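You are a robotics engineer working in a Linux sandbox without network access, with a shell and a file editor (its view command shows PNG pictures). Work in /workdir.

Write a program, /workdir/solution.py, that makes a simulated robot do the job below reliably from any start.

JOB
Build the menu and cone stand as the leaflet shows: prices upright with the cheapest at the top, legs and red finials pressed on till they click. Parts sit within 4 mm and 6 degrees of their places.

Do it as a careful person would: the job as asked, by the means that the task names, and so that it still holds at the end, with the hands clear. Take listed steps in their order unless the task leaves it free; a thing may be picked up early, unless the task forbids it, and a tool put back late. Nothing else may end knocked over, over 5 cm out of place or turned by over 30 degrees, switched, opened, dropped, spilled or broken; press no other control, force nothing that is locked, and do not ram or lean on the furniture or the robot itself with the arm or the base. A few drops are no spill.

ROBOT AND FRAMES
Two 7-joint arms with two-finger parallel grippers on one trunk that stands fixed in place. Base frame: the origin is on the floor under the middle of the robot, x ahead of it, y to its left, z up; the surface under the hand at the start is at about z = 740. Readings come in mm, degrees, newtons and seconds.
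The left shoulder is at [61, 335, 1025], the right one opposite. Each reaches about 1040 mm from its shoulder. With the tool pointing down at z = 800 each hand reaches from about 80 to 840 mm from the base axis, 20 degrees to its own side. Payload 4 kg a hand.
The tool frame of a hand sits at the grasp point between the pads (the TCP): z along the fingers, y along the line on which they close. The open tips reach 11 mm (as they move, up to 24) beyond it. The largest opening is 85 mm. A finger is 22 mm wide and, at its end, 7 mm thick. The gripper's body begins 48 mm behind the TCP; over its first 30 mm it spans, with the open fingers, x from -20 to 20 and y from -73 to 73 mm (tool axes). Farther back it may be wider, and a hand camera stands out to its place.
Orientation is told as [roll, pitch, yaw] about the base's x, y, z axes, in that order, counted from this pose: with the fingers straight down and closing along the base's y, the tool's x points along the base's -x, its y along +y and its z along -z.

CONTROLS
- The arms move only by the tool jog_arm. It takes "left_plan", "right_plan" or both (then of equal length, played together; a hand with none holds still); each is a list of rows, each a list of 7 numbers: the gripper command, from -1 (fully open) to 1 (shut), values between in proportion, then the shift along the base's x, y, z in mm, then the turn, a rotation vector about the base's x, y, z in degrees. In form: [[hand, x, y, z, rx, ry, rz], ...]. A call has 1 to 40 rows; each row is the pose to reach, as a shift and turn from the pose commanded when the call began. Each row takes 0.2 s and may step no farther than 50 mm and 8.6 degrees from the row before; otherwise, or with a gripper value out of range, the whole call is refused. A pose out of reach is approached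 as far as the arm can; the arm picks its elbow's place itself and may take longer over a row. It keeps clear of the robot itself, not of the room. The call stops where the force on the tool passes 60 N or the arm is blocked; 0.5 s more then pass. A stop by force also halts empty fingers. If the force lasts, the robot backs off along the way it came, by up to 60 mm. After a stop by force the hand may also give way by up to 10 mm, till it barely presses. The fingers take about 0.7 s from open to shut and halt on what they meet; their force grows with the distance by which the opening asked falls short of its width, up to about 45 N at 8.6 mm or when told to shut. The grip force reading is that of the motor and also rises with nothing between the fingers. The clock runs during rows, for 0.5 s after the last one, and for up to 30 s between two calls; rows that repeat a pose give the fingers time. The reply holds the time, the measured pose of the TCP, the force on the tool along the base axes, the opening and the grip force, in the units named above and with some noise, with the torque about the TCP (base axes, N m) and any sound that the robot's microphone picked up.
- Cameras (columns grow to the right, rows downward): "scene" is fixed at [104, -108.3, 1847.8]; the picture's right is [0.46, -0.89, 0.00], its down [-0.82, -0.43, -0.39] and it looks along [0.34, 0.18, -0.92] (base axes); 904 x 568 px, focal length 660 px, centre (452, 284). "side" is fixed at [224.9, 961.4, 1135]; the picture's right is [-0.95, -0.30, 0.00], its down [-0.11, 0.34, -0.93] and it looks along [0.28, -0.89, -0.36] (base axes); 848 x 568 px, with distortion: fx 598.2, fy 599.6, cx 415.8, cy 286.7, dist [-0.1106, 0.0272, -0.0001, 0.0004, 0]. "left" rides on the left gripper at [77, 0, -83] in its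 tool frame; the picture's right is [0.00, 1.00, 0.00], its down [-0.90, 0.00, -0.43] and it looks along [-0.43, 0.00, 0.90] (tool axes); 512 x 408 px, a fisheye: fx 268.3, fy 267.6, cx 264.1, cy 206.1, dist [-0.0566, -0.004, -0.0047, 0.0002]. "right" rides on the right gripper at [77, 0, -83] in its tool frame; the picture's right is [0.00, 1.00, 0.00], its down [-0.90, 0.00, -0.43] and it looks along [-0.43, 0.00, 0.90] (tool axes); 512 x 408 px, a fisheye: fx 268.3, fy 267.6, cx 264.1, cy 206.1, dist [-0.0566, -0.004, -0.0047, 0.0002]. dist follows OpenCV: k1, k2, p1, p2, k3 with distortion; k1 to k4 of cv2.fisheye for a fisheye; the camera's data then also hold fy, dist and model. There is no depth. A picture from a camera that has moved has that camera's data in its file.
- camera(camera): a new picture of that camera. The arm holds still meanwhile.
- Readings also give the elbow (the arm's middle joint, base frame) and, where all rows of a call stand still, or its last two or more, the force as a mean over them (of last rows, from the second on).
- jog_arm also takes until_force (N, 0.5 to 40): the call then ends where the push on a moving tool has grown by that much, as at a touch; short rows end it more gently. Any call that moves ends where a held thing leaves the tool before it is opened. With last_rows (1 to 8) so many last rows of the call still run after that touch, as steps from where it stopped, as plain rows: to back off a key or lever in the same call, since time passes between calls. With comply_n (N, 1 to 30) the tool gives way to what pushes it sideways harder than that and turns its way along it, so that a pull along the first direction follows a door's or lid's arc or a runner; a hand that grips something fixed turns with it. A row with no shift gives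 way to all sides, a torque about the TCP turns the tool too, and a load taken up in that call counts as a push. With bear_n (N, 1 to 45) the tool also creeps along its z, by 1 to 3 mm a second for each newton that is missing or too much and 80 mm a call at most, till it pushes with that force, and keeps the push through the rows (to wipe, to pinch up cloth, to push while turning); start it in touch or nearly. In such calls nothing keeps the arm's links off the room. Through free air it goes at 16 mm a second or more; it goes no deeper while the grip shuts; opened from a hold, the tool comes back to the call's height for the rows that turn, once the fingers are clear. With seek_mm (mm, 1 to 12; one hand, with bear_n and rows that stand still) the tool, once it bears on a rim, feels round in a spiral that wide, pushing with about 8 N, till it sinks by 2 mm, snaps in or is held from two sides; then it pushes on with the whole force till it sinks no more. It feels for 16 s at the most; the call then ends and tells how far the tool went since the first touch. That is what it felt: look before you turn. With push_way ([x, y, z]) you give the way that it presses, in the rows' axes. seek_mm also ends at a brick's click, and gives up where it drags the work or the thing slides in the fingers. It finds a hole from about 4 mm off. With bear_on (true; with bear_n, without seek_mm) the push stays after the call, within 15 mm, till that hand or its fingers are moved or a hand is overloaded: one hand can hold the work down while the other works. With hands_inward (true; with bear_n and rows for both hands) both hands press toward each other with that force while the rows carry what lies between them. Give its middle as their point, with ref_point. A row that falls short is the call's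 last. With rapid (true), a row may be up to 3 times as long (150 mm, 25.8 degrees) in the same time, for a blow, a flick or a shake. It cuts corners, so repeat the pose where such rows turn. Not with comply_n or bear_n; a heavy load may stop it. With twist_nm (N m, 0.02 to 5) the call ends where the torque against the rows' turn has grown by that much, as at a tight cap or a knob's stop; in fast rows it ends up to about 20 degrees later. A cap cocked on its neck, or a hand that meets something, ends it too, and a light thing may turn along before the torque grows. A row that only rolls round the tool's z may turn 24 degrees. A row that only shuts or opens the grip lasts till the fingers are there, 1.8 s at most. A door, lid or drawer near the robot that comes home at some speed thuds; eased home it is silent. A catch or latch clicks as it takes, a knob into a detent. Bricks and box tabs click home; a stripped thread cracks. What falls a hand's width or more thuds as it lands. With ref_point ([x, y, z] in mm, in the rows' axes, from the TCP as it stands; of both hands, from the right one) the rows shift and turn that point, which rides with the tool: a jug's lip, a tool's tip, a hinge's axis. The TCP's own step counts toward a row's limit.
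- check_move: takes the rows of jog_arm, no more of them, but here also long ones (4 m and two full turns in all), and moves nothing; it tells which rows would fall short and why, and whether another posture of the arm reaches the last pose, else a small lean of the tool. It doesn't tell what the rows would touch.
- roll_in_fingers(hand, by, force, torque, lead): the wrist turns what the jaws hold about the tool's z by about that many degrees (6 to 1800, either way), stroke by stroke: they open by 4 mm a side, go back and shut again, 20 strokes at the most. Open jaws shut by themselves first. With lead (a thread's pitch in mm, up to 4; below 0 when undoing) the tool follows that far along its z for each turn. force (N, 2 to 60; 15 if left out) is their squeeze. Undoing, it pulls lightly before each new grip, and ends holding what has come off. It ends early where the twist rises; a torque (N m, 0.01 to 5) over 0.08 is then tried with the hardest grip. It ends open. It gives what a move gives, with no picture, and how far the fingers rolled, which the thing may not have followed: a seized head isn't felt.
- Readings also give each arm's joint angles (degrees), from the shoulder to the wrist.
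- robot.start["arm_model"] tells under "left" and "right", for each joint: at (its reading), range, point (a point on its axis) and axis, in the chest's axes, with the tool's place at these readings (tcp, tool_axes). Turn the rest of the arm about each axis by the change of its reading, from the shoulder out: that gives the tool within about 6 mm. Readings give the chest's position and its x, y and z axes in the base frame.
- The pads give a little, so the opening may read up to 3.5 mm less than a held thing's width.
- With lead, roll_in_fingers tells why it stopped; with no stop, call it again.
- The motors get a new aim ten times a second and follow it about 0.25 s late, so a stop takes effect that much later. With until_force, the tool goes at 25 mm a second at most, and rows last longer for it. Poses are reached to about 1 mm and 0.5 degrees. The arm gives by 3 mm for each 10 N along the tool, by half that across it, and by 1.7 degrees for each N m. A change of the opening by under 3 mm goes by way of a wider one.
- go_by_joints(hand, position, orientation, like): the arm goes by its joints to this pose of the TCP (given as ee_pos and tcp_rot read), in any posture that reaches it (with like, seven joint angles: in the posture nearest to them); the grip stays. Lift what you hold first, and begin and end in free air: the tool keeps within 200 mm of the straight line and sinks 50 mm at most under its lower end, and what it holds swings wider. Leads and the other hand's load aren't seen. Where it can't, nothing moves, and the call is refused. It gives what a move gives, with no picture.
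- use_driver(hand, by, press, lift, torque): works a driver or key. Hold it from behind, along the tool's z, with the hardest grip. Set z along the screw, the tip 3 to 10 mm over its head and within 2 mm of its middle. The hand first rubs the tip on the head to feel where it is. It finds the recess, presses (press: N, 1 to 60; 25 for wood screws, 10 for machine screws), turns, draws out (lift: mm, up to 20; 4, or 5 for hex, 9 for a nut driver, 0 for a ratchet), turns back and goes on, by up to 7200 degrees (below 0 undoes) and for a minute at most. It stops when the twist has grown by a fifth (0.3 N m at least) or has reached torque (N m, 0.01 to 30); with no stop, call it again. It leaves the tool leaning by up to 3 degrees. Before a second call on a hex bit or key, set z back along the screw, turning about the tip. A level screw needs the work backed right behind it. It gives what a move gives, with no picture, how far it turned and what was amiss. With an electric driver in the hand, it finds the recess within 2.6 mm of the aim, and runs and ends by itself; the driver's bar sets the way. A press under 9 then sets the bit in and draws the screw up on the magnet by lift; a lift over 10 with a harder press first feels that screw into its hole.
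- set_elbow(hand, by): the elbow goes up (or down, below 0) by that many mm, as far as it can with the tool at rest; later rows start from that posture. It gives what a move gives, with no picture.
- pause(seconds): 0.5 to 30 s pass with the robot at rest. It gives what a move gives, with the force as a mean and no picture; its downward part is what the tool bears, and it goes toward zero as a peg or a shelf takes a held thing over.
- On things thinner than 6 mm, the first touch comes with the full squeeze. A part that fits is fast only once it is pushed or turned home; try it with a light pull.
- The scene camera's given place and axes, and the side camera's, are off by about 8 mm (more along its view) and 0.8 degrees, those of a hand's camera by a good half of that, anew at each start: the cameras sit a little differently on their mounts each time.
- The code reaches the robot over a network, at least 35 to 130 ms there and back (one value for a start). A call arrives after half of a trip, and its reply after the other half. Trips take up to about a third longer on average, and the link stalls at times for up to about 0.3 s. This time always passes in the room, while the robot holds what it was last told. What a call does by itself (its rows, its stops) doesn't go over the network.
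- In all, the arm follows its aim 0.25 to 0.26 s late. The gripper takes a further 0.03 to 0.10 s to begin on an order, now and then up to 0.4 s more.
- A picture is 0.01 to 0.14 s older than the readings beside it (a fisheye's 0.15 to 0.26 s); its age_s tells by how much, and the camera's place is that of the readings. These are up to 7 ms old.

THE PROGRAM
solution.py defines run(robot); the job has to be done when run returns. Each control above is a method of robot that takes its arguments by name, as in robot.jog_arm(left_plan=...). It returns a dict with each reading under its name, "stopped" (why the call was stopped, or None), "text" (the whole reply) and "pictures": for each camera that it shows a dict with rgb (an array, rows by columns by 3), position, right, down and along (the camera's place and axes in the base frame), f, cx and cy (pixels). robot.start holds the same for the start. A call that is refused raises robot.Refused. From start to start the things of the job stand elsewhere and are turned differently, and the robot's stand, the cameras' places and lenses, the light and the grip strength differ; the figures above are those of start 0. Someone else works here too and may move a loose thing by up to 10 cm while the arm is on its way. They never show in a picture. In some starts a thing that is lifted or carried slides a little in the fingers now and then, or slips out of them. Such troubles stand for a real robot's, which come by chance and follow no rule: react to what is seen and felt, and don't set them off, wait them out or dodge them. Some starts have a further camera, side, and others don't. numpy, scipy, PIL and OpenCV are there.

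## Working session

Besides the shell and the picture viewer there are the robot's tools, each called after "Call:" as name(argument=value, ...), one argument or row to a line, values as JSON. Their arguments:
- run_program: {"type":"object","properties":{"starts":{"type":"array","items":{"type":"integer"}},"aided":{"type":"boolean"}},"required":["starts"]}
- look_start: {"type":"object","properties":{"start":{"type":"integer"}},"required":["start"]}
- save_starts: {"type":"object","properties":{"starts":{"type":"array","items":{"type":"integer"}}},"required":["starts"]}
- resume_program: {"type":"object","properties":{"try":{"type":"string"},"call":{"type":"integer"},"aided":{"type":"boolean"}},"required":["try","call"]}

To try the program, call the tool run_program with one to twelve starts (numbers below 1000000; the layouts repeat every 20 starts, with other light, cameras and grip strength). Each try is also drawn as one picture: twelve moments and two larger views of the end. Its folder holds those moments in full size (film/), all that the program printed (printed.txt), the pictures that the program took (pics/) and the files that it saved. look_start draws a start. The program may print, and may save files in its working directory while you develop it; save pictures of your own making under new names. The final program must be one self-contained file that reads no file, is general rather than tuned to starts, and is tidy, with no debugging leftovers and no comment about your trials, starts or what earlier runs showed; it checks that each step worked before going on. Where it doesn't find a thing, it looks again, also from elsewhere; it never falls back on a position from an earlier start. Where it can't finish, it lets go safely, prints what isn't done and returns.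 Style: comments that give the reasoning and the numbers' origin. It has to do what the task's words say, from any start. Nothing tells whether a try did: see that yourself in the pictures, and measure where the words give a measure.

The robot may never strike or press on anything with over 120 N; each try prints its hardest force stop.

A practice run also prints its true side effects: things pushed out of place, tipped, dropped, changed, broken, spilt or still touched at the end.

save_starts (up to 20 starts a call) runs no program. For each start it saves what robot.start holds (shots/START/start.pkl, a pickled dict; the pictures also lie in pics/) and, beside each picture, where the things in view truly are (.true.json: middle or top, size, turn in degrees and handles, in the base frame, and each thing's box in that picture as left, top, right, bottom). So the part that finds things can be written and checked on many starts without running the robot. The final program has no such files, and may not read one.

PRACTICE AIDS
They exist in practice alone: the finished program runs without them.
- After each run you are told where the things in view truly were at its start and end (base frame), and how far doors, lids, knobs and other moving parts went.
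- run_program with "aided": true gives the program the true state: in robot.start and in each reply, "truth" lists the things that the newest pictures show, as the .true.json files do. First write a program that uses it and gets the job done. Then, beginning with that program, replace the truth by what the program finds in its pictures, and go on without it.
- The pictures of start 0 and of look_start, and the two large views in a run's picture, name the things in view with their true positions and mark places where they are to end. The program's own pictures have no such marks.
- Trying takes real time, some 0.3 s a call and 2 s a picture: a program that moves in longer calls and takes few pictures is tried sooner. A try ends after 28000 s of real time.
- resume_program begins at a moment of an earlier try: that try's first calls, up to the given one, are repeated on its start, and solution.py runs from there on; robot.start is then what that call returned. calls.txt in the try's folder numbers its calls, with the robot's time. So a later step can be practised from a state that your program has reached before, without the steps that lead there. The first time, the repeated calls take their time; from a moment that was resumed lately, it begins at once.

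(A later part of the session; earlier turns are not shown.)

View /workdir/dev/sc0.png

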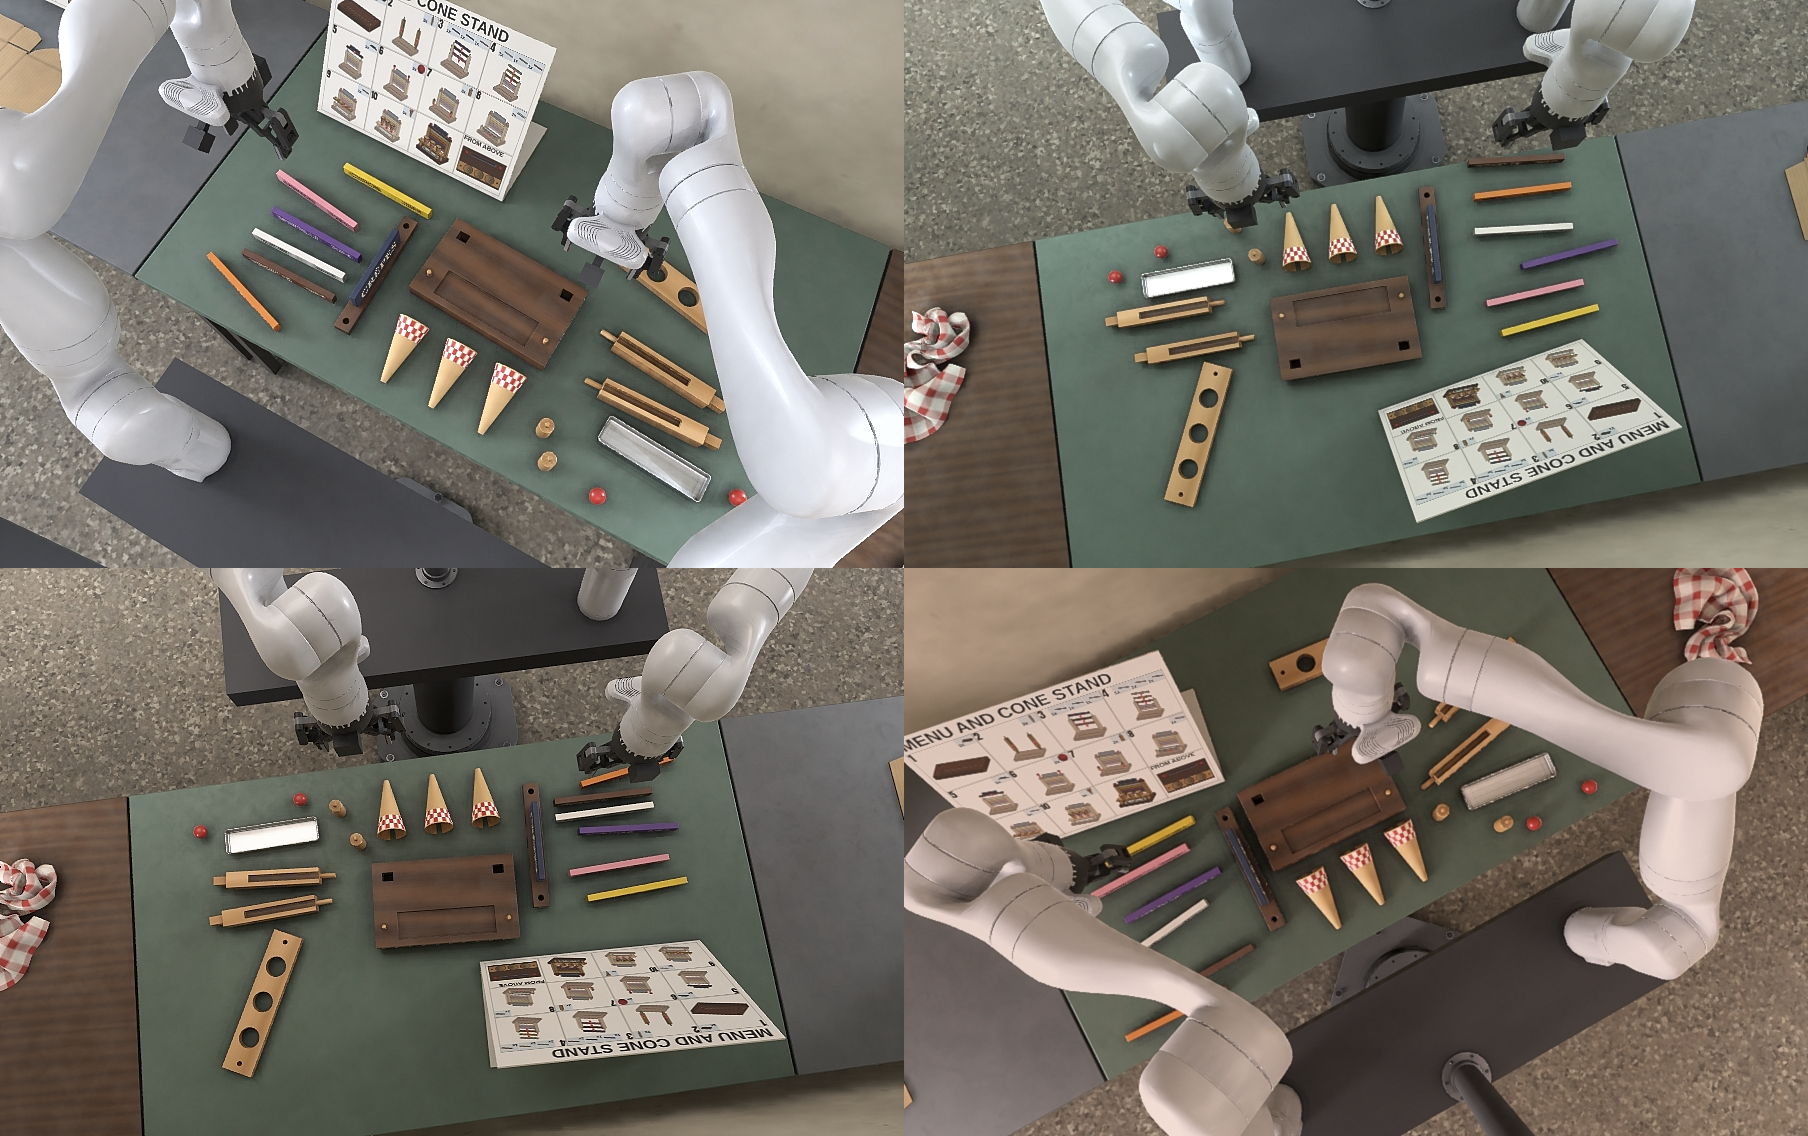

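View /workdir/dev/sc1.png

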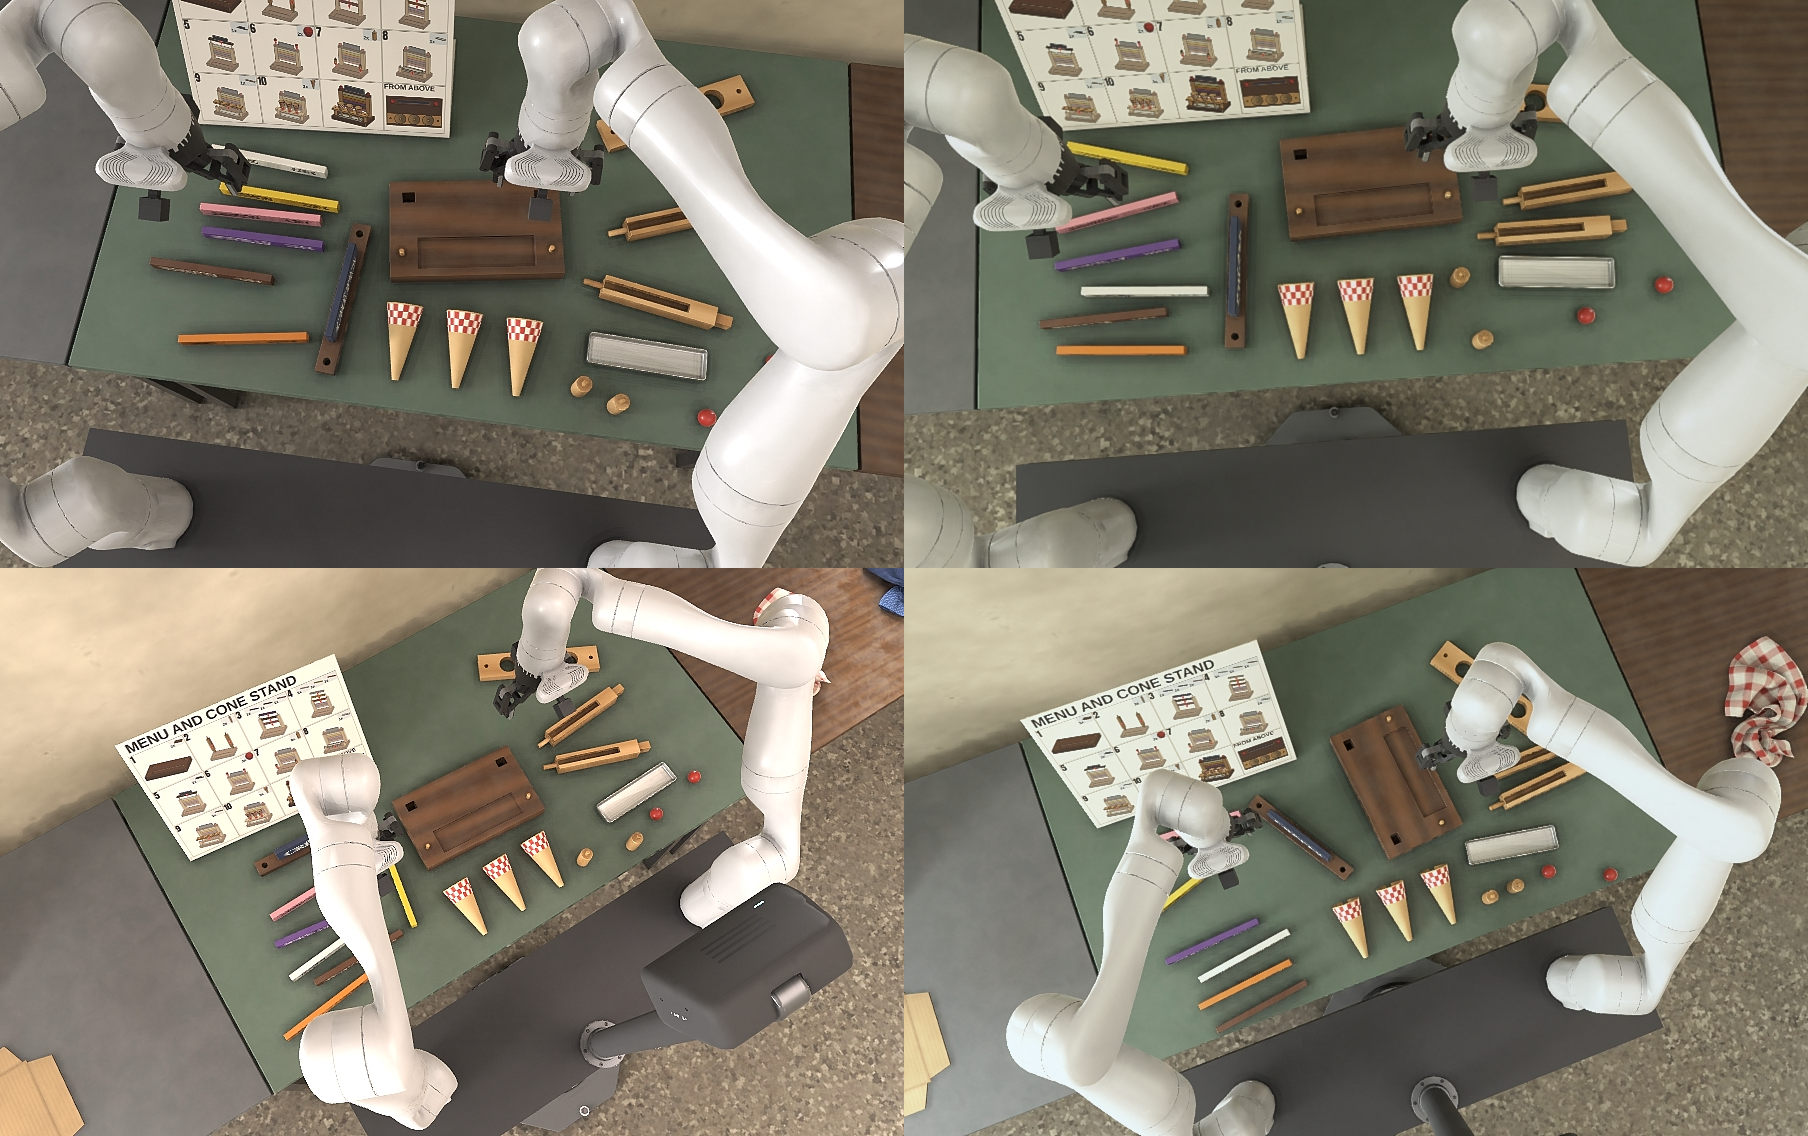

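View /workdir/dev/sc2.png

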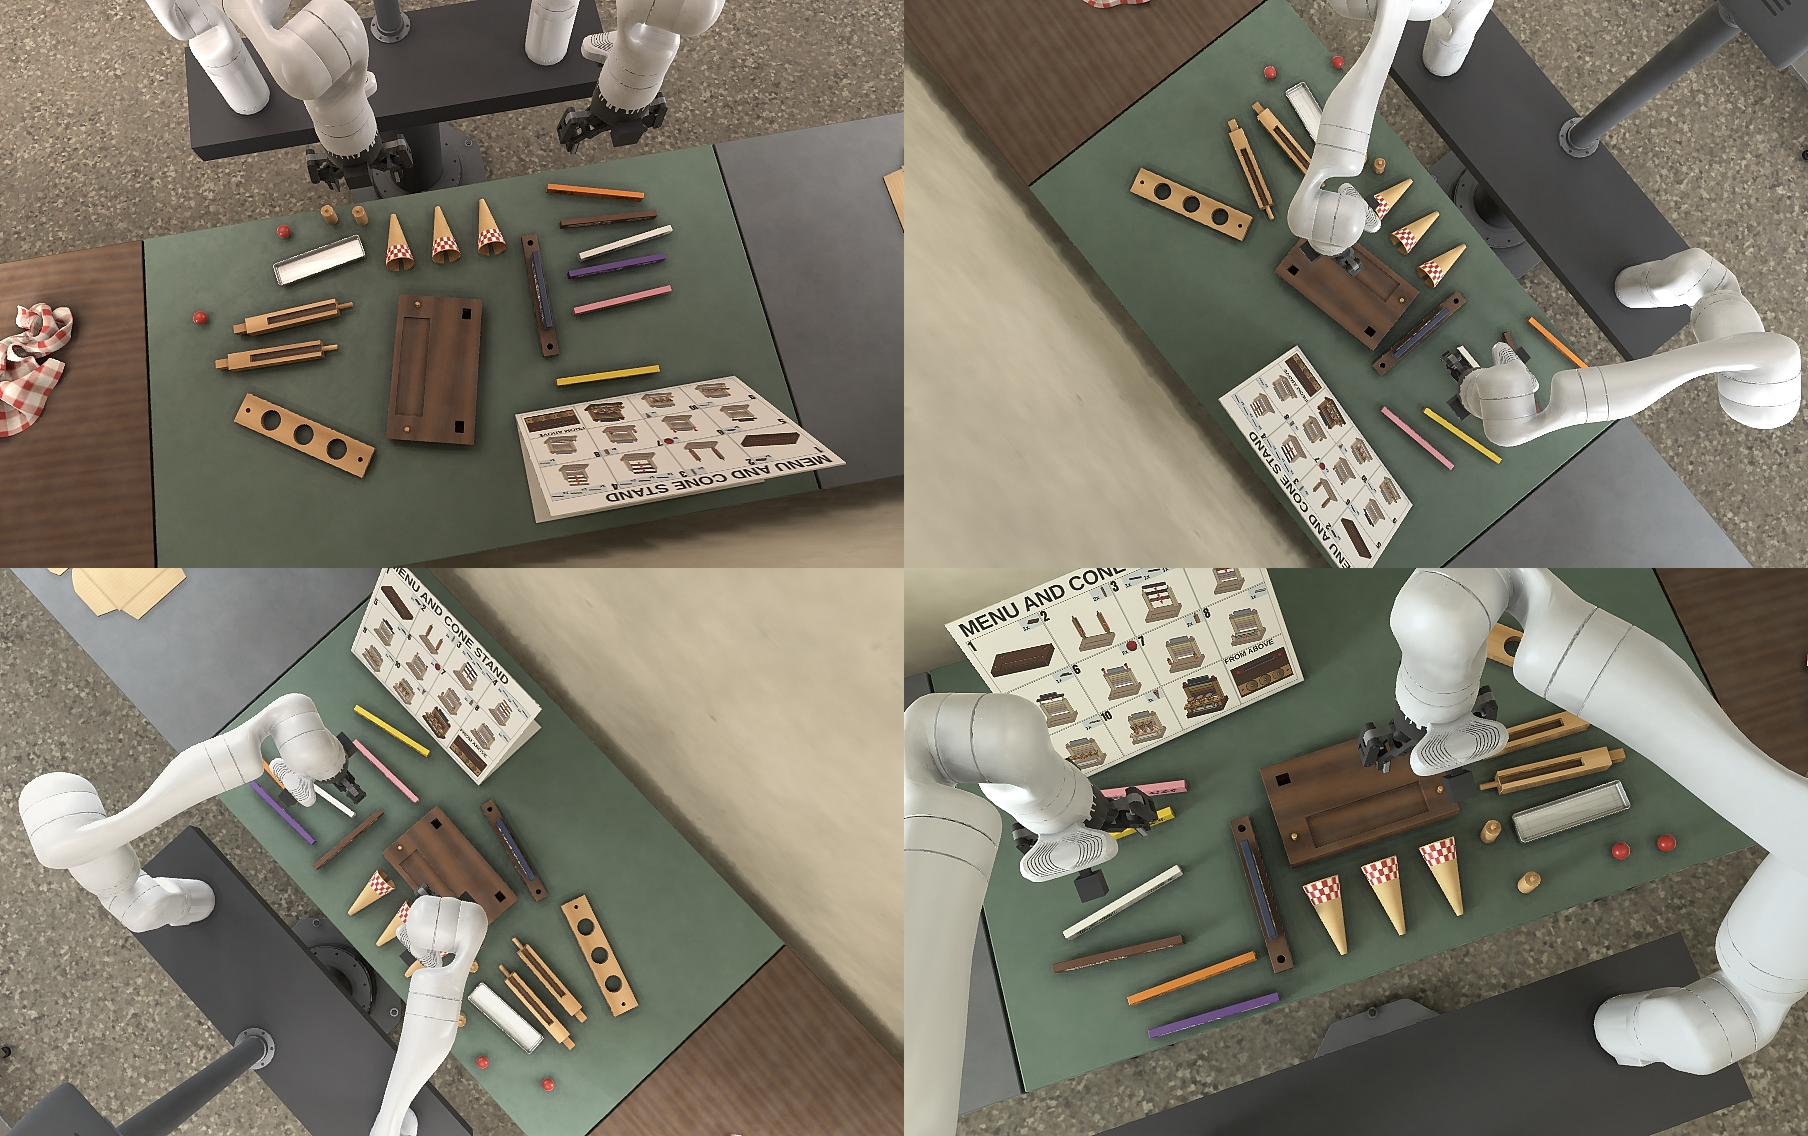

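```bash
cd /workdir; python3 - <<'E'
import json,glob,pickle,sys
for s in range(20):
    seen={}
    for f in sorted(glob.glob(f'shots/{s}/pics/*.true.json')):
        for t in json.load(open(f))['things']:
            seen[(t['name'],tuple(t['centre']))]=t
    d=pickle.load(open(f'shots/{s}/start.pkl','rb'))
    print(s,list(d['pictures']),d['chest position'],d['pictures']['scene']['position'],d['pictures']['scene']['f'],d['left_ee_pos'],d['right_ee_pos'])
    print('   ',' '.join(f"{k[0].replace('price slat','').replace('menu stand ','').replace('grooved ','').replace('steel drip ','').replace('card ','').strip()}({k[1][0]:.0f},{k[1][1]:.0f},{seen[k]['yaw']:.0f}{'' if k[1][2] in(751,755,763,747,748,752,768) else ' z'+str(k[1][2])})" for k in sorted(seen)))
E
```

```text
0 ['scene', 'right', 'left', 'side'] [0.1, 0.1, 1024.8] [ 104.  -108.3 1847.8] 660.0 [465.3, 402.0, 1039.5] [532.3, -108.5, 1022.9]
    brown(380,370,-90) cone(348,-59,-90) cone(348,33,-90) cone(348,125,-90) cone rail(691,-210,-105) post(452,-290,90) post(528,-279,82) foot(524,24,-95) orange(317,425,-108) pink(533,408,-99) purple(473,371,-93) red finial(290,-266,-137) trough(385,-322,85) top rail(458,233,0) white(422,376,-90) yellow(614,302,-94)
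1 ['scene', 'right', 'left', 'side'] [0.1, -0.0, 1024.8] [ 722.2 -175.8 1945.8] 609.4 [437.0, 143.1, 1088.2] [463.3, -284.5, 1085.8]
    brown(370,211,83) cone(449,-259,-90) cone(449,-167,-90) cone(449,-75,-90) cone rail(787,-498,155) post(547,-527,90) post(625,-480,90) foot(641,-187,-91) orange(436,209,-94) pink(640,188,-88) purple(577,272,-86) red finial(426,-520,-129) trough(487,-475,-90) top rail(513,10,-5) white(512,193,-97) yellow(697,205,-85)
2 ['scene', 'right', 'left', 'side'] [-0.1, -0.1, 1024.9] [ 759.   -74.4 1947.8] 626.7 [494.7, 225.3, 1007.4] [427.6, -169.4, 1083.7]
    brown(483,260,-91) cone(448,25,-90) cone(449,-159,-90) cone(449,-67,-90) cone rail(786,-435,154) post(559,-391,85) post(620,-403,92) foot(645,-74,87) orange(439,317,99) pink(621,267,-88) purple(553,298,-95) red finial(409,-331,60) trough(473,-392,-89) top rail(559,115,-4) white(513,257,-90) yellow(672,292,-87)
3 ['scene', 'right', 'left', 'side'] [0.0, 0.3, 1024.7] [ 307.2   46.7 1906.9] 614.9 [523.3, 345.5, 1011.9] [534.5, -95.8, 1001.8]
    brown(336,325,-89) cone(348,-109,-90) cone(348,-17,-90) cone(348,75,-90) cone rail(759,-177,-95) post(469,-301,102) post(579,-370,108) foot(513,-9,-93) orange(297,405,88) pink(559,346,-90) purple(491,313,90) red finial(288,-340,-64) trough(380,-338,-96) top rail(468,168,-2) white(439,362,-83) yellow(601,314,-91)
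4 ['scene', 'right', 'left', 'side'] [0.1, -0.0, 1024.9] [  99.4  -73.2 1901.4] 768.5 [463.6, 283.5, 1014.6] [525.4, -137.6, 1002.0]
    brown(423,334,89) cone(348,25,-90) cone(349,-159,-90) cone(349,-67,-90) cone rail(802,-375,-63) post(464,-359,80) post(607,-386,110) foot(544,-66,-81) orange(324,262,-81) pink(527,277,-89) purple(486,265,-90) red finial(296,-443,5) trough(377,-349,-92) top rail(409,123,-4) white(621,283,85) yellow(560,253,-92)
5 ['scene', 'right', 'left', 'side'] [-0.1, 0.1, 1024.8] [ 187.6  -43.6 1952.4] 780.3 [475.5, 262.5, 1052.1] [504.1, -203.1, 1051.6]
    brown(374,323,92) cone(348,-159,-90) cone(348,-67,-90) cone(348,25,-90) cone rail(670,-448,82) post(462,-380,90) post(526,-425,96) foot(562,-102,-88) orange(323,297,-94) pink(542,300,-78) purple(472,300,97) red finial(325,-419,-162) trough(396,-381,-95) top rail(436,116,-4) white(412,259,-94) yellow(630,282,-105)
6 ['scene', 'right', 'left', 'side'] [0.2, 0.0, 1024.9] [  39.3  303.3 2260.5] 780.3 [398.8, 228.7, 1095.4] [514.0, -176.7, 1031.1]
    brown(333,310,-91) cone(298,-109,-90) cone(298,-17,-90) cone(298,75,-90) cone rail(687,-353,-116) post(434,-329,71) post(529,-354,95) foot(481,-37,-94) orange(284,408,96) pink(495,319,-89) purple(427,339,82) red finial(264,-361,-82) trough(324,-354,-88) top rail(587,272,-94) white(376,345,-85) yellow(424,168,169)
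7 ['scene', 'right', 'left', 'side'] [-0.1, 0.1, 1024.9] [ 254.7   42.8 2287. ] 780.3 [511.8, 182.8, 990.8] [494.2, -226.6, 1057.7]
    brown(226,245,97) cone(298,25,-90) cone(299,-159,-90) cone(299,-67,-90) cone rail(654,-405,-149) post(435,-425,94) post(494,-427,91) foot(544,-154,5) orange(277,261,-84) pink(600,254,87) purple(377,292,-87) red finial(270,-370,127) trough(344,-322,-100) top rail(507,62,31) white(329,244,-82) yellow(494,307,-72)
8 ['scene', 'right', 'left', 'side'] [0.0, -0.0, 1025.0] [ 854.2   15.1 1882.7] 598.7 [460.0, 289.5, 1068.0] [454.1, -71.9, 1061.0]
    brown(481,367,-94) cone(448,33,-90) cone(448,125,-90) cone(449,-59,-90) cone rail(795,-284,-122) post(572,-279,93) post(641,-318,89) foot(717,-23,-14) orange(419,353,-106) pink(648,354,-86) purple(579,360,-89) red finial(391,-282,-44) trough(465,-217,101) top rail(608,200,-1) white(536,388,-82) yellow(785,292,88)
9 ['scene', 'right', 'left', 'side'] [0.1, 0.0, 1024.8] [ 594.9   -5.5 2322.9] 733.7 [500.5, 211.7, 1056.0] [526.6, -133.8, 1019.7]
    brown(374,316,-108) cone(348,25,-90) cone(349,-159,-90) cone(349,-67,-90) cone rail(696,-417,-63) post(451,-384,91) post(548,-393,74) foot(542,-74,-78) orange(271,330,-81) pink(634,278,101) purple(483,275,-97) red finial(253,-462,-69) trough(374,-389,-98) top rail(490,109,2) white(440,283,-89) yellow(557,334,106)
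10 ['scene', 'right', 'left', 'side'] [0.1, -0.1, 1024.6] [ 484.4  -63.4 2326. ] 721.5 [482.6, 249.9, 1058.3] [453.3, -76.6, 1068.0]
    brown(402,197,178) cone(348,-109,-90) cone(348,-17,-90) cone(348,75,-90) cone rail(632,-362,-107) post(455,-347,89) post(516,-323,88) foot(511,-15,-92) orange(378,432,-90) pink(564,252,-87) purple(335,339,-87) red finial(289,-356,80) trough(390,-321,-85) top rail(652,-69,-103) white(426,322,101) yellow(635,310,-75)
11 ['scene', 'right', 'left', 'side'] [0.0, -0.0, 1024.8] [ 166.8   39.6 1900.8] 780.3 [480.1, 254.5, 1027.8] [442.6, -124.0, 1092.6]
    brown(397,341,-95) cone(348,25,-90) cone(349,-159,-90) cone(349,-67,-90) cone rail(720,-345,48) post(458,-370,85) post(525,-365,89) foot(520,-75,-90) orange(329,247,-88) pink(638,271,-101) purple(267,232,88) red finial(305,-423,-163) trough(387,-375,-90) top rail(418,115,-1) white(471,315,-77) yellow(579,305,-87)
12 ['scene', 'right', 'left', 'side'] [0.0, 0.1, 1025.0] [  44.5   46.6 1894.6] 780.3 [469.9, 273.0, 1074.2] [515.7, -170.9, 1021.7]
    brown(242,305,80) cone(298,25,-90) cone(299,-159,-90) cone(299,-67,-90) cone rail(719,-390,173) post(400,-353,94) post(478,-363,90) foot(477,-83,-91) orange(285,260,-90) pink(465,388,78) purple(592,56,-87) red finial(209,-391,-114) trough(315,-392,-98) top rail(435,158,0) white(371,284,112) yellow(577,353,-83)
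13 ['scene', 'right', 'left', 'side'] [0.1, 0.0, 1024.9] [ 247.8 -160.4 1885.5] 708.7 [441.1, 129.6, 1084.9] [493.3, -309.6, 1012.8]
    brown(413,257,-93) cone(448,-259,-90) cone(448,-167,-90) cone(448,-75,-90) cone rail(864,-399,-138) post(551,-499,89) post(638,-475,96) foot(634,-170,-92) orange(480,294,-85) pink(640,181,71) purple(575,298,93) red finial(396,-450,-83) trough(487,-475,-90) top rail(559,18,0) white(525,156,-92) yellow(726,222,-97)
14 ['scene', 'right', 'left', 'side'] [0.0, -0.1, 1025.0] [ 842.4  -65.2 1863.8] 582.2 [461.9, 286.6, 1053.4] [458.2, -38.7, 992.2]
    brown(397,374,-92) cone(348,-59,-90) cone(348,33,-90) cone(348,125,-90) cone rail(723,-296,-102) post(461,-299,89) post(582,-305,83) foot(538,0,-99) orange(313,363,-96) pink(546,396,-84) purple(479,360,-89) red finial(276,-323,-34) trough(379,-334,-97) top rail(527,228,2) white(441,410,-93) yellow(630,381,-111)
15 ['scene', 'right', 'left', 'side'] [0.1, 0.2, 1024.7] [ 245.8 -328.5 1934.8] 574.9 [428.8, 166.3, 1085.7] [450.7, -304.1, 1062.9]
    brown(318,158,-91) cone(299,-259,-90) cone(299,-167,-90) cone(299,-75,-90) cone rail(714,-459,76) post(412,-507,93) post(508,-522,84) foot(503,-190,-88) orange(268,154,-86) pink(471,203,-89) purple(438,159,-88) red finial(328,-549,-178) trough(327,-426,86) top rail(381,13,1) white(379,200,-100) yellow(547,273,74)
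16 ['scene', 'right', 'left', 'side'] [0.2, -0.1, 1024.8] [ 303.8 -252.1 1886.9] 659.4 [493.3, 228.0, 1035.5] [434.7, -150.5, 1052.1]
    brown(533,233,-88) cone(498,-25,-90) cone(499,-209,-90) cone(499,-117,-90) cone rail(836,-406,-93) post(645,-460,113) post(750,-446,92) foot(672,-118,-83) orange(470,258,-106) pink(677,210,-90) purple(629,186,103) red finial(439,-528,-130) trough(509,-403,-91) top rail(650,60,0) white(573,197,-91) yellow(760,321,-105)
17 ['scene', 'right', 'left', 'side'] [-0.0, 0.0, 1024.7] [ 551.3 -214.8 2263.4] 692.8 [459.8, 290.3, 1018.9] [453.5, -75.6, 1023.8]
    brown(305,402,-91) cone(298,-109,-90) cone(298,-17,-90) cone(298,75,-90) cone rail(703,-291,19) post(396,-315,90) post(508,-331,81) foot(512,-23,-91) orange(263,297,93) pink(489,337,-88) purple(434,360,-95) red finial(245,-329,-142) trough(328,-245,-83) top rail(436,166,-7) white(364,345,-97) yellow(557,323,72)
18 ['scene', 'right', 'left', 'side'] [0.0, 0.2, 1024.9] [ 208.9 -254.6 2225.5] 780.3 [408.7, 210.9, 1081.8] [482.0, -251.4, 1018.2]
    brown(430,237,-86) cone(398,-25,-90) cone(399,-209,-90) cone(399,-117,-90) cone rail(794,-262,96) post(544,-438,90) post(642,-409,108) foot(575,-118,-85) orange(348,230,-104) pink(584,242,-91) purple(537,230,-95) red finial(451,-523,180) trough(432,-386,88) top rail(509,66,-3) white(495,245,-91) yellow(649,232,-77)
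19 ['scene', 'right', 'left', 'side'] [0.1, 0.1, 1024.8] [ 267.9   50.  1883. ] 603.7 [503.9, 203.4, 991.1] [507.0, -195.5, 1028.7]
    brown(402,191,82) cone(398,-209,-90) cone(398,-117,-90) cone(398,-25,-90) cone rail(809,-425,29) post(530,-419,80) post(642,-455,93) foot(685,-174,-167) orange(341,236,81) pink(579,252,-88) purple(525,212,-89) red finial(452,-520,47) trough(441,-381,-89) top rail(567,69,3) white(462,226,-81) yellow(673,222,-103)
```

```bash
cd /workdir; cat > dev/lib0.py <<'E'
import numpy as np, cv2, pickle, json, time
from scipy.spatial.transform import Rotation as Rot
R0=np.diag([-1.,1,-1])
def rpy2R(r): return Rot.from_euler('xyz',r,degrees=True).as_matrix()@R0
def R2rpy(R): return Rot.from_matrix(R@R0).as_euler('xyz',degrees=True)
def rv(R): return Rot.from_matrix(R).as_rotvec(degrees=True)
def Rv(v): return Rot.from_rotvec(v,degrees=True).as_matrix()
class Arm:
    def __init__(s,robot,side):
        s.robot=robot;s.side=side;s.read(robot.start);s.p=s.mp.copy();s.R=s.mR.copy();s.g=-1
    def read(s,r):
        s.r=r;s.mp=np.array(r[s.side+'_ee_pos']);s.mR=rpy2R(r[s.side+'_tcp_rot']);s.F=np.array(r[s.side+'_contact_force']);s.open=r[s.side+'_opening']
    def go(s,p=None,R=None,g=None,step=45,astep=8,hold=0,**kw):
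        p=s.p if p is None else np.array(p,float);R=s.R if R is None else R
        if g is not None:s.g=g
        d=p-s.p;w=rv(R@s.R.T)
        n=int(max(1,np.ceil(np.linalg.norm(d)/step),np.ceil(np.linalg.norm(w)/astep)))
        rows=[[s.g,*(d*(i+1)/n),*(w*(i+1)/n)] for i in range(n)]
        rows+=[rows[-1]]*hold
        r=s.robot.jog_arm(**{s.side+'_plan':[[float(x) for x in q] for q in rows]},**kw)
        s.read(r);s.p=p.copy();s.R=R
        if r['stopped']:
            s.p=s.mp.copy();s.R=s.mR.copy()
        return r
    def camto(s,c,R):
        return s.go(np.array(c)-R@np.array([77,0,-83.]),R,hold=1)
    def pic(s):
        return s.robot.camera(camera=s.side)
E
cat dev/lib0.py > solution.py; cat >> solution.py <<'E'
def run(robot):
    print(json.dumps(robot.start.get('truth'),default=str)[:3000])
    L=Arm(robot,'left');Rr=Arm(robot,'right')
    r=Rr.go([400,-350,1000])
    print(r['text']); print(r.keys(), r['pictures'].keys())
    r=robot.camera(camera='scene'); print(r['text']); print(r.keys())
    R=rpy2R([0,-25,0])
    L.go([465,280,1060],R)
    for z,x in((1050,610),(960,560)):
        for y in (380,280,180):
            r=L.camto([x,y,z],R); L.pic()
    print(r['text'])
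    L.go([450,300,1000],R0)
E
python3 - <<'E'
import pickle,numpy as np
c=pickle.load(open('/workdir/shots/0/start.pkl','rb'))['pictures']['scene']
for u,v in((318,110),(500,198),(545,128)):
    d=c['along']+c['right']*(u-c['cx'])/c['f']+c['down']*(v-c['cy'])/c['f']
    print(c['position']+d*(742-c['position'][2])/d[2])
s=pickle.load(open('/workdir/shots/0/start.pkl','rb'))['pictures']['side']
import cv2
def ray(c,u,v):
    if 'dist' in c:
        x,y=cv2.undistortPoints(np.array([[[u,v]]],float),np.array([[c['f'],0,c['cx']],[0,c['fy'],c['cy']],[0,0,1]]),c['dist'])[0,0]
    else: x,y=(u-c['cx'])/c['f'],(v-c['cy'])/c['f']
    d=c['along']+x*c['right']+y*c['down'];return d/np.linalg.norm(d)
def tri(a,b):
    A=np.zeros((3,3));B=np.zeros(3)
    for cc,uv in((c,a),(s,b)):
        d=ray(cc,*uv);M=np.eye(3)-np.outer(d,d);A+=M;B+=M@cc['position']
    return np.linalg.solve(A,B)
print(tri((556,48),(220,146)),tri((318,110),(132,426)),tri((500,198),(305,296)))
E
```

```text
[732.65043327 531.02184333 742.        ]
[719.68640143 110.23878183 742.        ]
[907.93362305 101.09976583 742.        ]
[ 855.68210015   95.83519833 1007.73860958] [718.03468529 520.34962711 750.46520877] [705.20264641 105.51688526 754.6017517 ]
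```

```bash
cd /workdir; cat dev/lib0.py > solution.py; cat >> solution.py <<'E'
def run(robot):
    print(json.dumps(robot.start.get('truth'),default=str)[:1500])
    L=Arm(robot,'left');Rr=Arm(robot,'right')
    r=Rr.go([400,-350,1000])
    print(r['text']); print(r.keys(), r['pictures'].keys())
    r=robot.camera(camera='scene'); print(r['text']); print(r.keys())
    R=rpy2R([0,-35,0])
    L.go([565,380,1060],R)
    for s in (245,160,75):
        for y in (465,365,265,165):
            c=np.array([715+.49*s-150*.87,y,750+.87*s+150*.49])
            r=L.camto(c,R); L.pic()
    print(r['text'])
    L.go([450,300,1000],R0)
E
```

```text
(no output)
```

Call:
run_program(
  starts=[0],
  aided=true,
)

```text
start 0: the program ran to its end; ended at 28 s after 28 calls; force stops 0; side effects: none; picture: runs/002_start0/film.png
truly, at the start (base frame, mm): menu stand foot middle [524.0, 24.0, 763.0], turned -95.0 degrees; grooved post middle [528.0, -279.0, 755.0], turned 82.0 degrees; grooved post middle [452.0, -290.0, 755.0], turned 90.0 degrees; white price slat middle [422.0, 376.0, 751.0], turned -90.0 degrees; yellow price slat middle [614.0, 302.0, 751.0], turned -94.0 degrees; orange price slat middle [317.0, 425.0, 751.0], turned -108.0 degrees; purple price slat middle [473.0, 371.0, 751.0], turned -93.0 degrees; brown price slat middle [380.0, 370.0, 751.0], turned -90.0 degrees; pink price slat middle [533.0, 408.0, 751.0], turned -99.0 degrees; top rail middle [458.0, 233.0, 768.0], turned 0.0 degrees; steel drip trough middle [385.0, -322.0, 748.0], turned 85.0 degrees; cone rail middle [691.0, -210.0, 747.0], turned -105.0 degrees; card cone middle [348.0, 125.0, 755.0], turned -90.0 degrees; card cone middle [348.0, 33.0, 755.0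], turned -90.0 degrees; card cone middle [348.0, -59.0, 755.0], turned -90.0 degrees; red finial middle [290.0, -266.0, 752.0], turned -137.0 degrees
truly, at the end (base frame, mm): menu stand foot middle [524.0, 24.0, 763.0], turned -95.0 degrees; grooved post middle [528.0, -279.0, 755.0], turned 82.0 degrees; grooved post middle [452.0, -290.0, 755.0], turned 90.0 degrees; white price slat middle [422.0, 376.0, 751.0], turned -90.0 degrees; yellow price slat middle [614.0, 302.0, 751.0], turned -94.0 degrees; orange price slat middle [317.0, 425.0, 751.0], turned -108.0 degrees; purple price slat middle [473.0, 371.0, 751.0], turned -93.0 degrees; brown price slat middle [380.0, 370.0, 751.0], turned -90.0 degrees; pink price slat middle [533.0, 408.0, 751.0], turned -99.0 degrees; top rail middle [458.0, 233.0, 768.0], turned 0.0 degrees; steel drip trough middle [385.0, -322.0, 748.0], turned 85.0 degrees; cone rail middle [691.0, -210.0, 747.0], turned -105.0 degrees; card cone middle [348.0, 125.0, 755.0], turned -90.0 degrees; card cone middle [348.0, 33.0, 755.0], turned -90.0 degrees; card cone middle [348.0, -59.0, 755.0], turned -90.0 degrees; red finial middle [290.0, -266.0, 752.0], turned -137.0 degrees
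3.0, "tilt": 0, "foot_top_z": [740.0, 762.0]}, {"name": "brown price slat", "centre": [380.0, 370.0, 751.0], "size": [193.0, 12.0, 22.0], "yaw": -90.0, "tilt": 0, "foot_top_z": [740.0, 762.0]}, {"name": "pink price slat", "centre": [533.0, 408.0, 751.0], "size": [193.0, 12.0, 22.0], "yaw": -99.0, "tilt": 0, "foot_top_z": [740.0, 762.0]}, {"name": "top rail", "centre": [458.0, 233.0, 768.0], "size": [244.0, 30.0, 56.0], "yaw": 0.0, "tilt": 0, "foot_top_z": [740.0, 796.0]}, {"name": "steel drip trough", "centre": [38
t: 2.3
left_ee_pos: [465.3, 402.1, 1039.5]
left_tcp_rot: [0.0, 0.0, 0.0]
left_contact_force: [0.9, -1.0, -0.1]
left_torque: [0.02, 0.03, -0.01]
left_opening: 85.2
left_grasp_force: 0.1
left_joint angles: [10.8, 15.5, 27.8, 91.0, -7.4, 75.4, -162.0]
left_elbow: [174.5, 314.9, 1426.7]
right_ee_pos: [399.3, -349.8, 999.8]
right_tcp_rot: [0.1, -0.1, 0.0]
right_contact_force: [0.0, -0.4, 0.4]
right_torque: [0.02, -0.03, -0.02]
right_opening: 85.3
right_grasp_force: 0.0
right_joint angles: [-37.2, 10.5, -39.1, 106.5, 7.2, 65.3, 175.5]
right_elbow: [115.2, -380.6, 1441.5]
right joints allow a turn about the tool's z of: [360.0, 0.0]
chest position: [0.1, 0.1, 1024.8]
chest axes: [[1.0, 0.0, 0.0], [0.0, 1.0, 0.0], [0.0, 0.0, 1.0]]
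dict_keys(['stopped', 'text', 't', 'left_ee_pos', 'left_tcp_rot', 'left_contact_force', 'left_torque', 'left_opening', 'left_grasp_force', 'left_joint angles', 'left_elbow', 'right_ee_pos', 'right_tcp_rot', 'right_contact_force', 'right_torque', 'right_opening', 'right_grasp_force', 'right_joint angles', 'right_elbow', "right joints allow a turn about the tool's z of", 'chest position', 'chest axes', 'truth', 'pictures']) dict_keys([])
taken
dict_keys(['stopped', 'text', 'taken', 'truth', 'pictures'])
t: 25.7
left_ee_pos: [731.1, 166.4, 863.8]
left_tcp_rot: [0.1, -35.0, 0.1]
left_contact_force: [0.5, 0.2, 0.6]
left_torque: [0.0, -0.04, 0.0]
left_opening: 85.2
left_grasp_force: 0.1
left_joint angles: [42.1, 48.7, 41.3, 90.4, -54.1, 21.7, -155.0]
left_elbow: [302.0, 119.1, 1299.8]
right_ee_pos: [399.5, -350.3, 999.7]
right_tcp_rot: [0.0, 0.0, 0.0]
right_contact_force: [-0.2, 0.2, 0.7]
right_torque: [0.01, -0.03, -0.05]
right_opening: 85.3
right_grasp_force: 0.0
right_joint angles: [-37.0, 10.6, -39.0, 106.5, 7.3, 65.4, 175.4]
right_elbow: [116.3, -379.2, 1437.5]
left joints allow a turn about the tool's z of: [360.0, -30.0]
chest position: [0.1, 0.1, 1024.8]
chest axes: [[1.0, -0.0001, 0.0], [0.0001, 1.0, 0.0], [0.0, 0.0, 1.0]]
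```

```bash
cd /workdir; ls runs/002_start0 runs/002_start0/*/; head -c 600 runs/002_start0/calls.txt; python3 -c "
from PIL import Image
import glob
fs=sorted(glob.glob('runs/002_start0/pics/*left.png'))
fs=[f for f in fs if '000_' not in f]
W=Image.new('RGB',(2048,1224))
for i,f in enumerate(fs[:12]):
    W.paste(Image.open(f).rotate(180),((i%4)*512,(i//4)*408))
W.save('dev/t.png')
"
```

```text
runs/002_start0:
calls.txt
film
film.png
pics
printed.txt
solution.py

runs/002_start0/film/:
00_0s.png
01_2s.png
02_2s.png
03_8s.png
04_8s.png
05_14s.png
06_14s.png
07_21s.png
08_21s.png
09_28s.png
10_28s.png
11_28s.png

runs/002_start0/pics/:
000_left.json
000_left.png
000_right.json
000_right.png
000_scene.json
000_scene.png
000_side.json
000_side.png
002_scene.json
002_scene.png
005_left.json
005_left.png
008_left.json
008_left.png
010_left.json
010_left.png
012_left.json
012_left.png
015_left.json
015_left.png
017_left.json
017_left.png
019_left.json
019_left.png
021_left.json
021_left.png
024_left.json
024_left.png
026_left.json
026_left.png
028_left.json
028_left.png
030_left.json
030_left.png
1 2.3 s jog_arm
2 2.4 s camera
3 4.0 s jog_arm
4 6.1 s jog_arm
5 6.1 s camera
6 8.2 s jog_arm
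7 8.3 s camera
8 10.4 s jog_arm
9 10.5 s camera
10 12.0 s jog_arm
11 12.1 s camera
12 14.4 s jog_arm
13 14.4 s camera
14 15.9 s jog_arm
15 16.0 s camera
16 17.4 s jog_arm
17 17.4 s camera
18 18.8 s jog_arm
19 18.8 s camera
20 21.2 s jog_arm
21 21.2 s camera
22 22.7 s jog_arm
23 22.8 s camera
24 24.3 s jog_arm
25 24.3 s camera
26 25.7 s jog_arm
27 25.8 s camera
28 27.9 s jog_arm
```

View /workdir/dev/t.png

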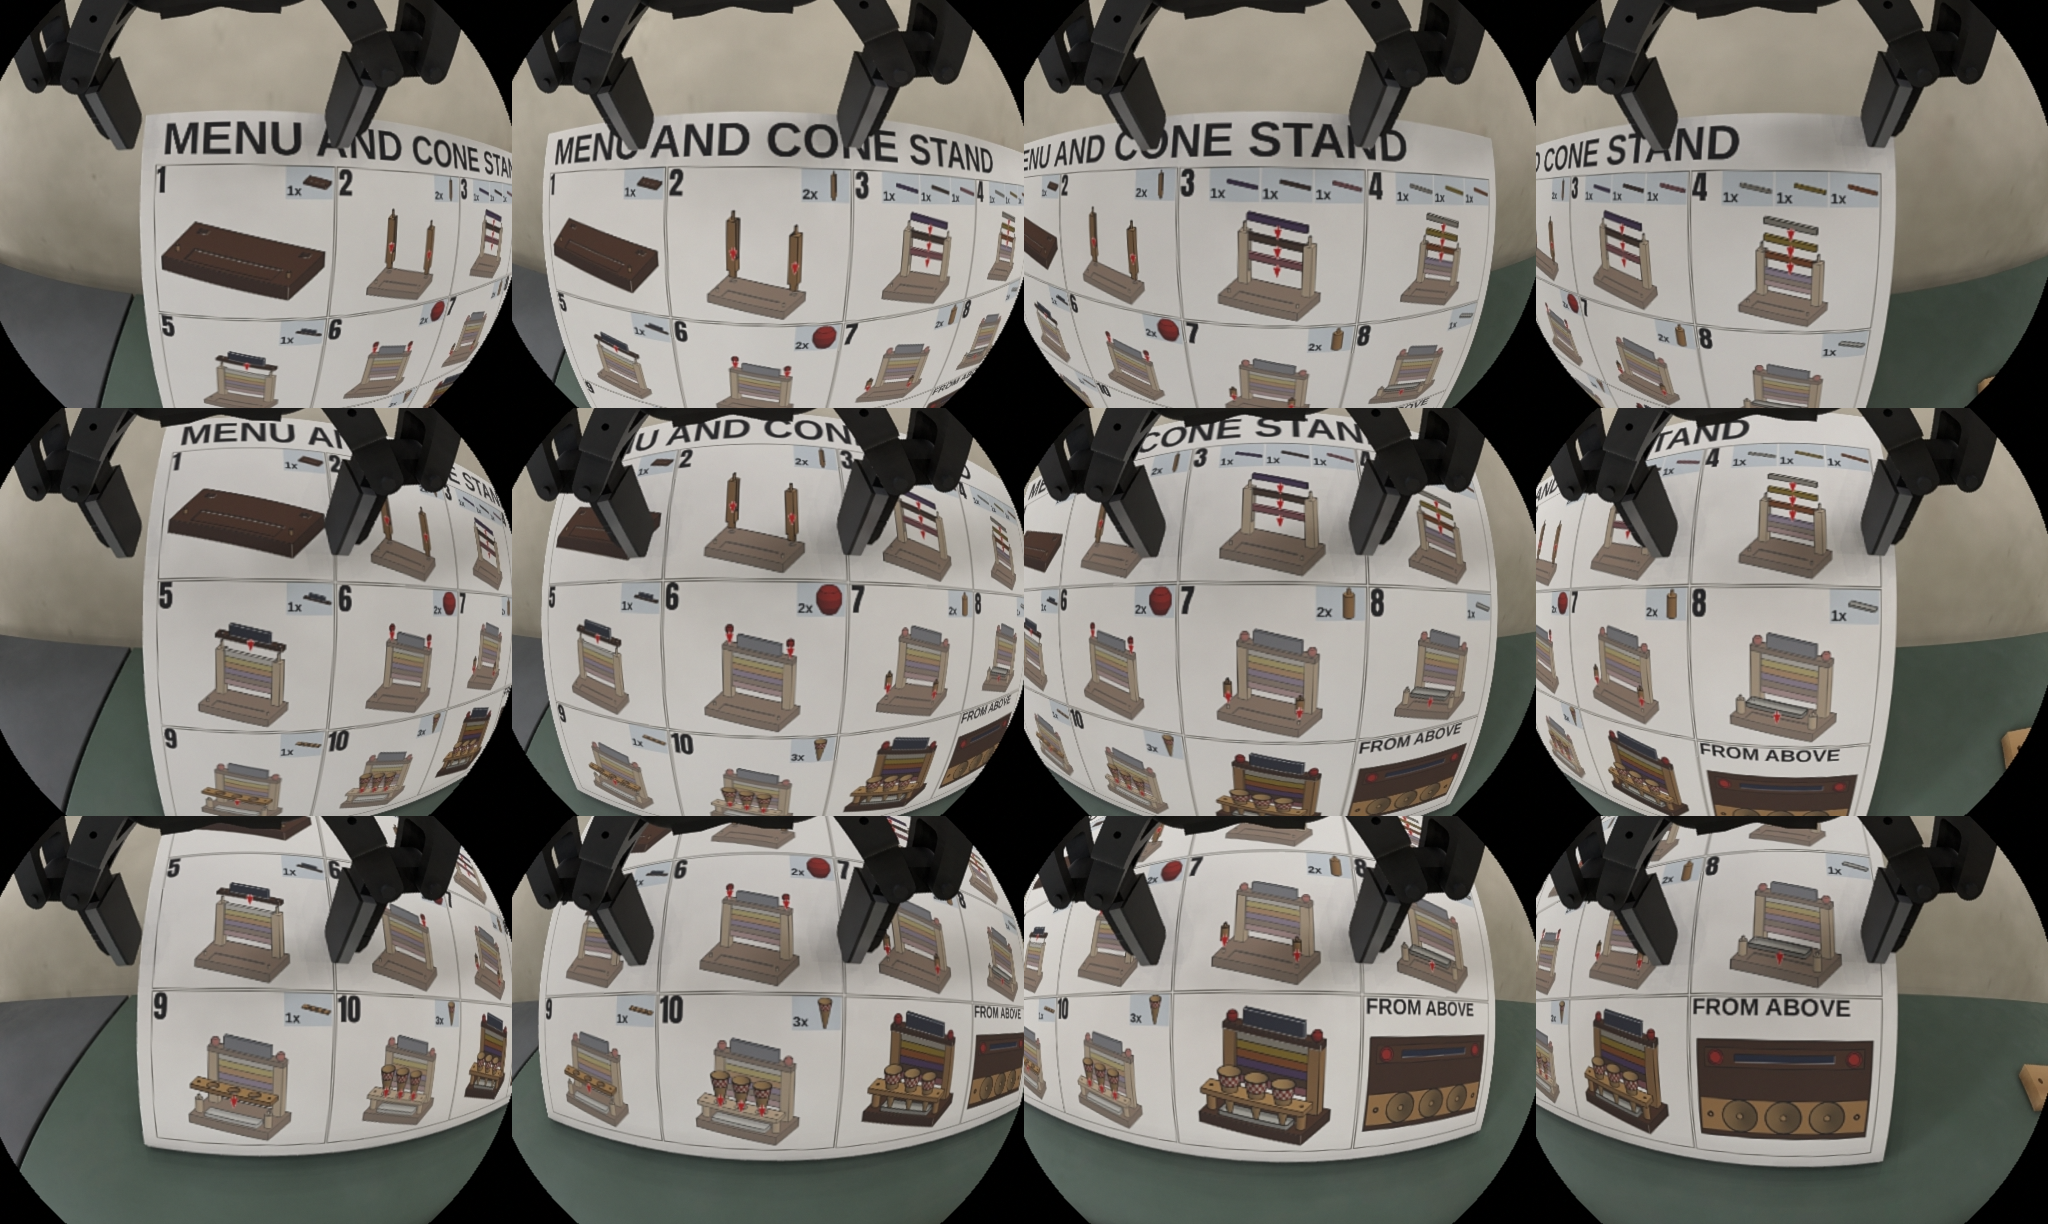

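```bash
cd /workdir; cat dev/lib0.py > solution.py; cat >> solution.py <<'E'
def view(A,t,d,yaw,pitch):
    R=rpy2R([0,pitch,yaw])
    al=R@np.array([-.4317,0,.902])
    c=np.array(t)-al*d
    p=c-R@np.array([77,0,-83.])
    hi=A.p.copy();hi[2]=max(hi[2],900);A.go(hi)
    A.go([p[0],p[1],max(p[2],900)],R)
    r=A.go(p,R,hold=1)
    q=A.pic();print(A.side,t,yaw,pitch,p.round(),A.mp,r['stopped'],r['t'])
def run(robot):
    L=Arm(robot,'left');Rr=Arm(robot,'right')
    Rr.go([400,-350,1000])
    view(L,[317,425,751],200,0,-10)
    view(L,[380,370,751],200,0,-10)
    view(L,[422,376,751],200,0,-10)
    view(L,[473,371,751],200,0,-10)
    view(L,[533,408,751],200,0,-10)
    view(L,[614,302,751],200,0,-10)
    view(L,[473,371,751],220,0,50)
    view(L,[380,371,751],220,0,50)
    view(L,[458,233,770],230,-90,-15)
    view(L,[458,233,770],230,-90,25)
    view(L,[458,233,770],230,-90,60)
    view(L,[348,125,760],200,0,25)
    L.go([450,400,1000],R0)
    view(Rr,[524,24,770],260,0,25)
    view(Rr,[524,24,770],240,0,-15)
    view(Rr,[490,-290,760],220,0,25)
    view(Rr,[490,-290,760],220,0,-15)
    view(Rr,[490,-180,760],180,0,25)
    view(Rr,[490,-380,760],180,0,25)
    view(Rr,[385,-322,750],190,0,25)
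    view(Rr,[691,-210,750],220,0,25)
    view(Rr,[320,-190,760],190,0,-10)
    view(Rr,[348,-59,760],190,0,25)
    view(Rr,[348,-59,760],200,0,60)
    view(Rr,[348,-59,760],200,90,-15)
    Rr.go([400,-350,1000],R0)
E
cat > dev/mont.py <<'E'
import sys,glob
from PIL import Image
# mont.py out cols scale files...
out=sys.argv[1];c=int(sys.argv[2]);sc=float(sys.argv[3]);fs=sys.argv[4:]
ims=[Image.open(f).convert('RGB') for f in fs]
ims=[i.rotate(180) if i.size==(512,408) else i for i in ims]
w=int(max(i.width for i in ims)*sc);h=int(max(i.height for i in ims)*sc)
W=Image.new('RGB',(w*c,h*((len(ims)+c-1)//c)))
from PIL import ImageDraw
for k,i in enumerate(ims):
    i=i.resize((int(i.width*sc),int(i.height*sc)),Image.LANCZOS)
    ImageDraw.Draw(i).text((3,3),fs[k].split('/')[-1],fill=(255,255,0))
    W.paste(i,((k%c)*w,(k//c)*h))
W.save(out)
E
```

```text
(no output)
```

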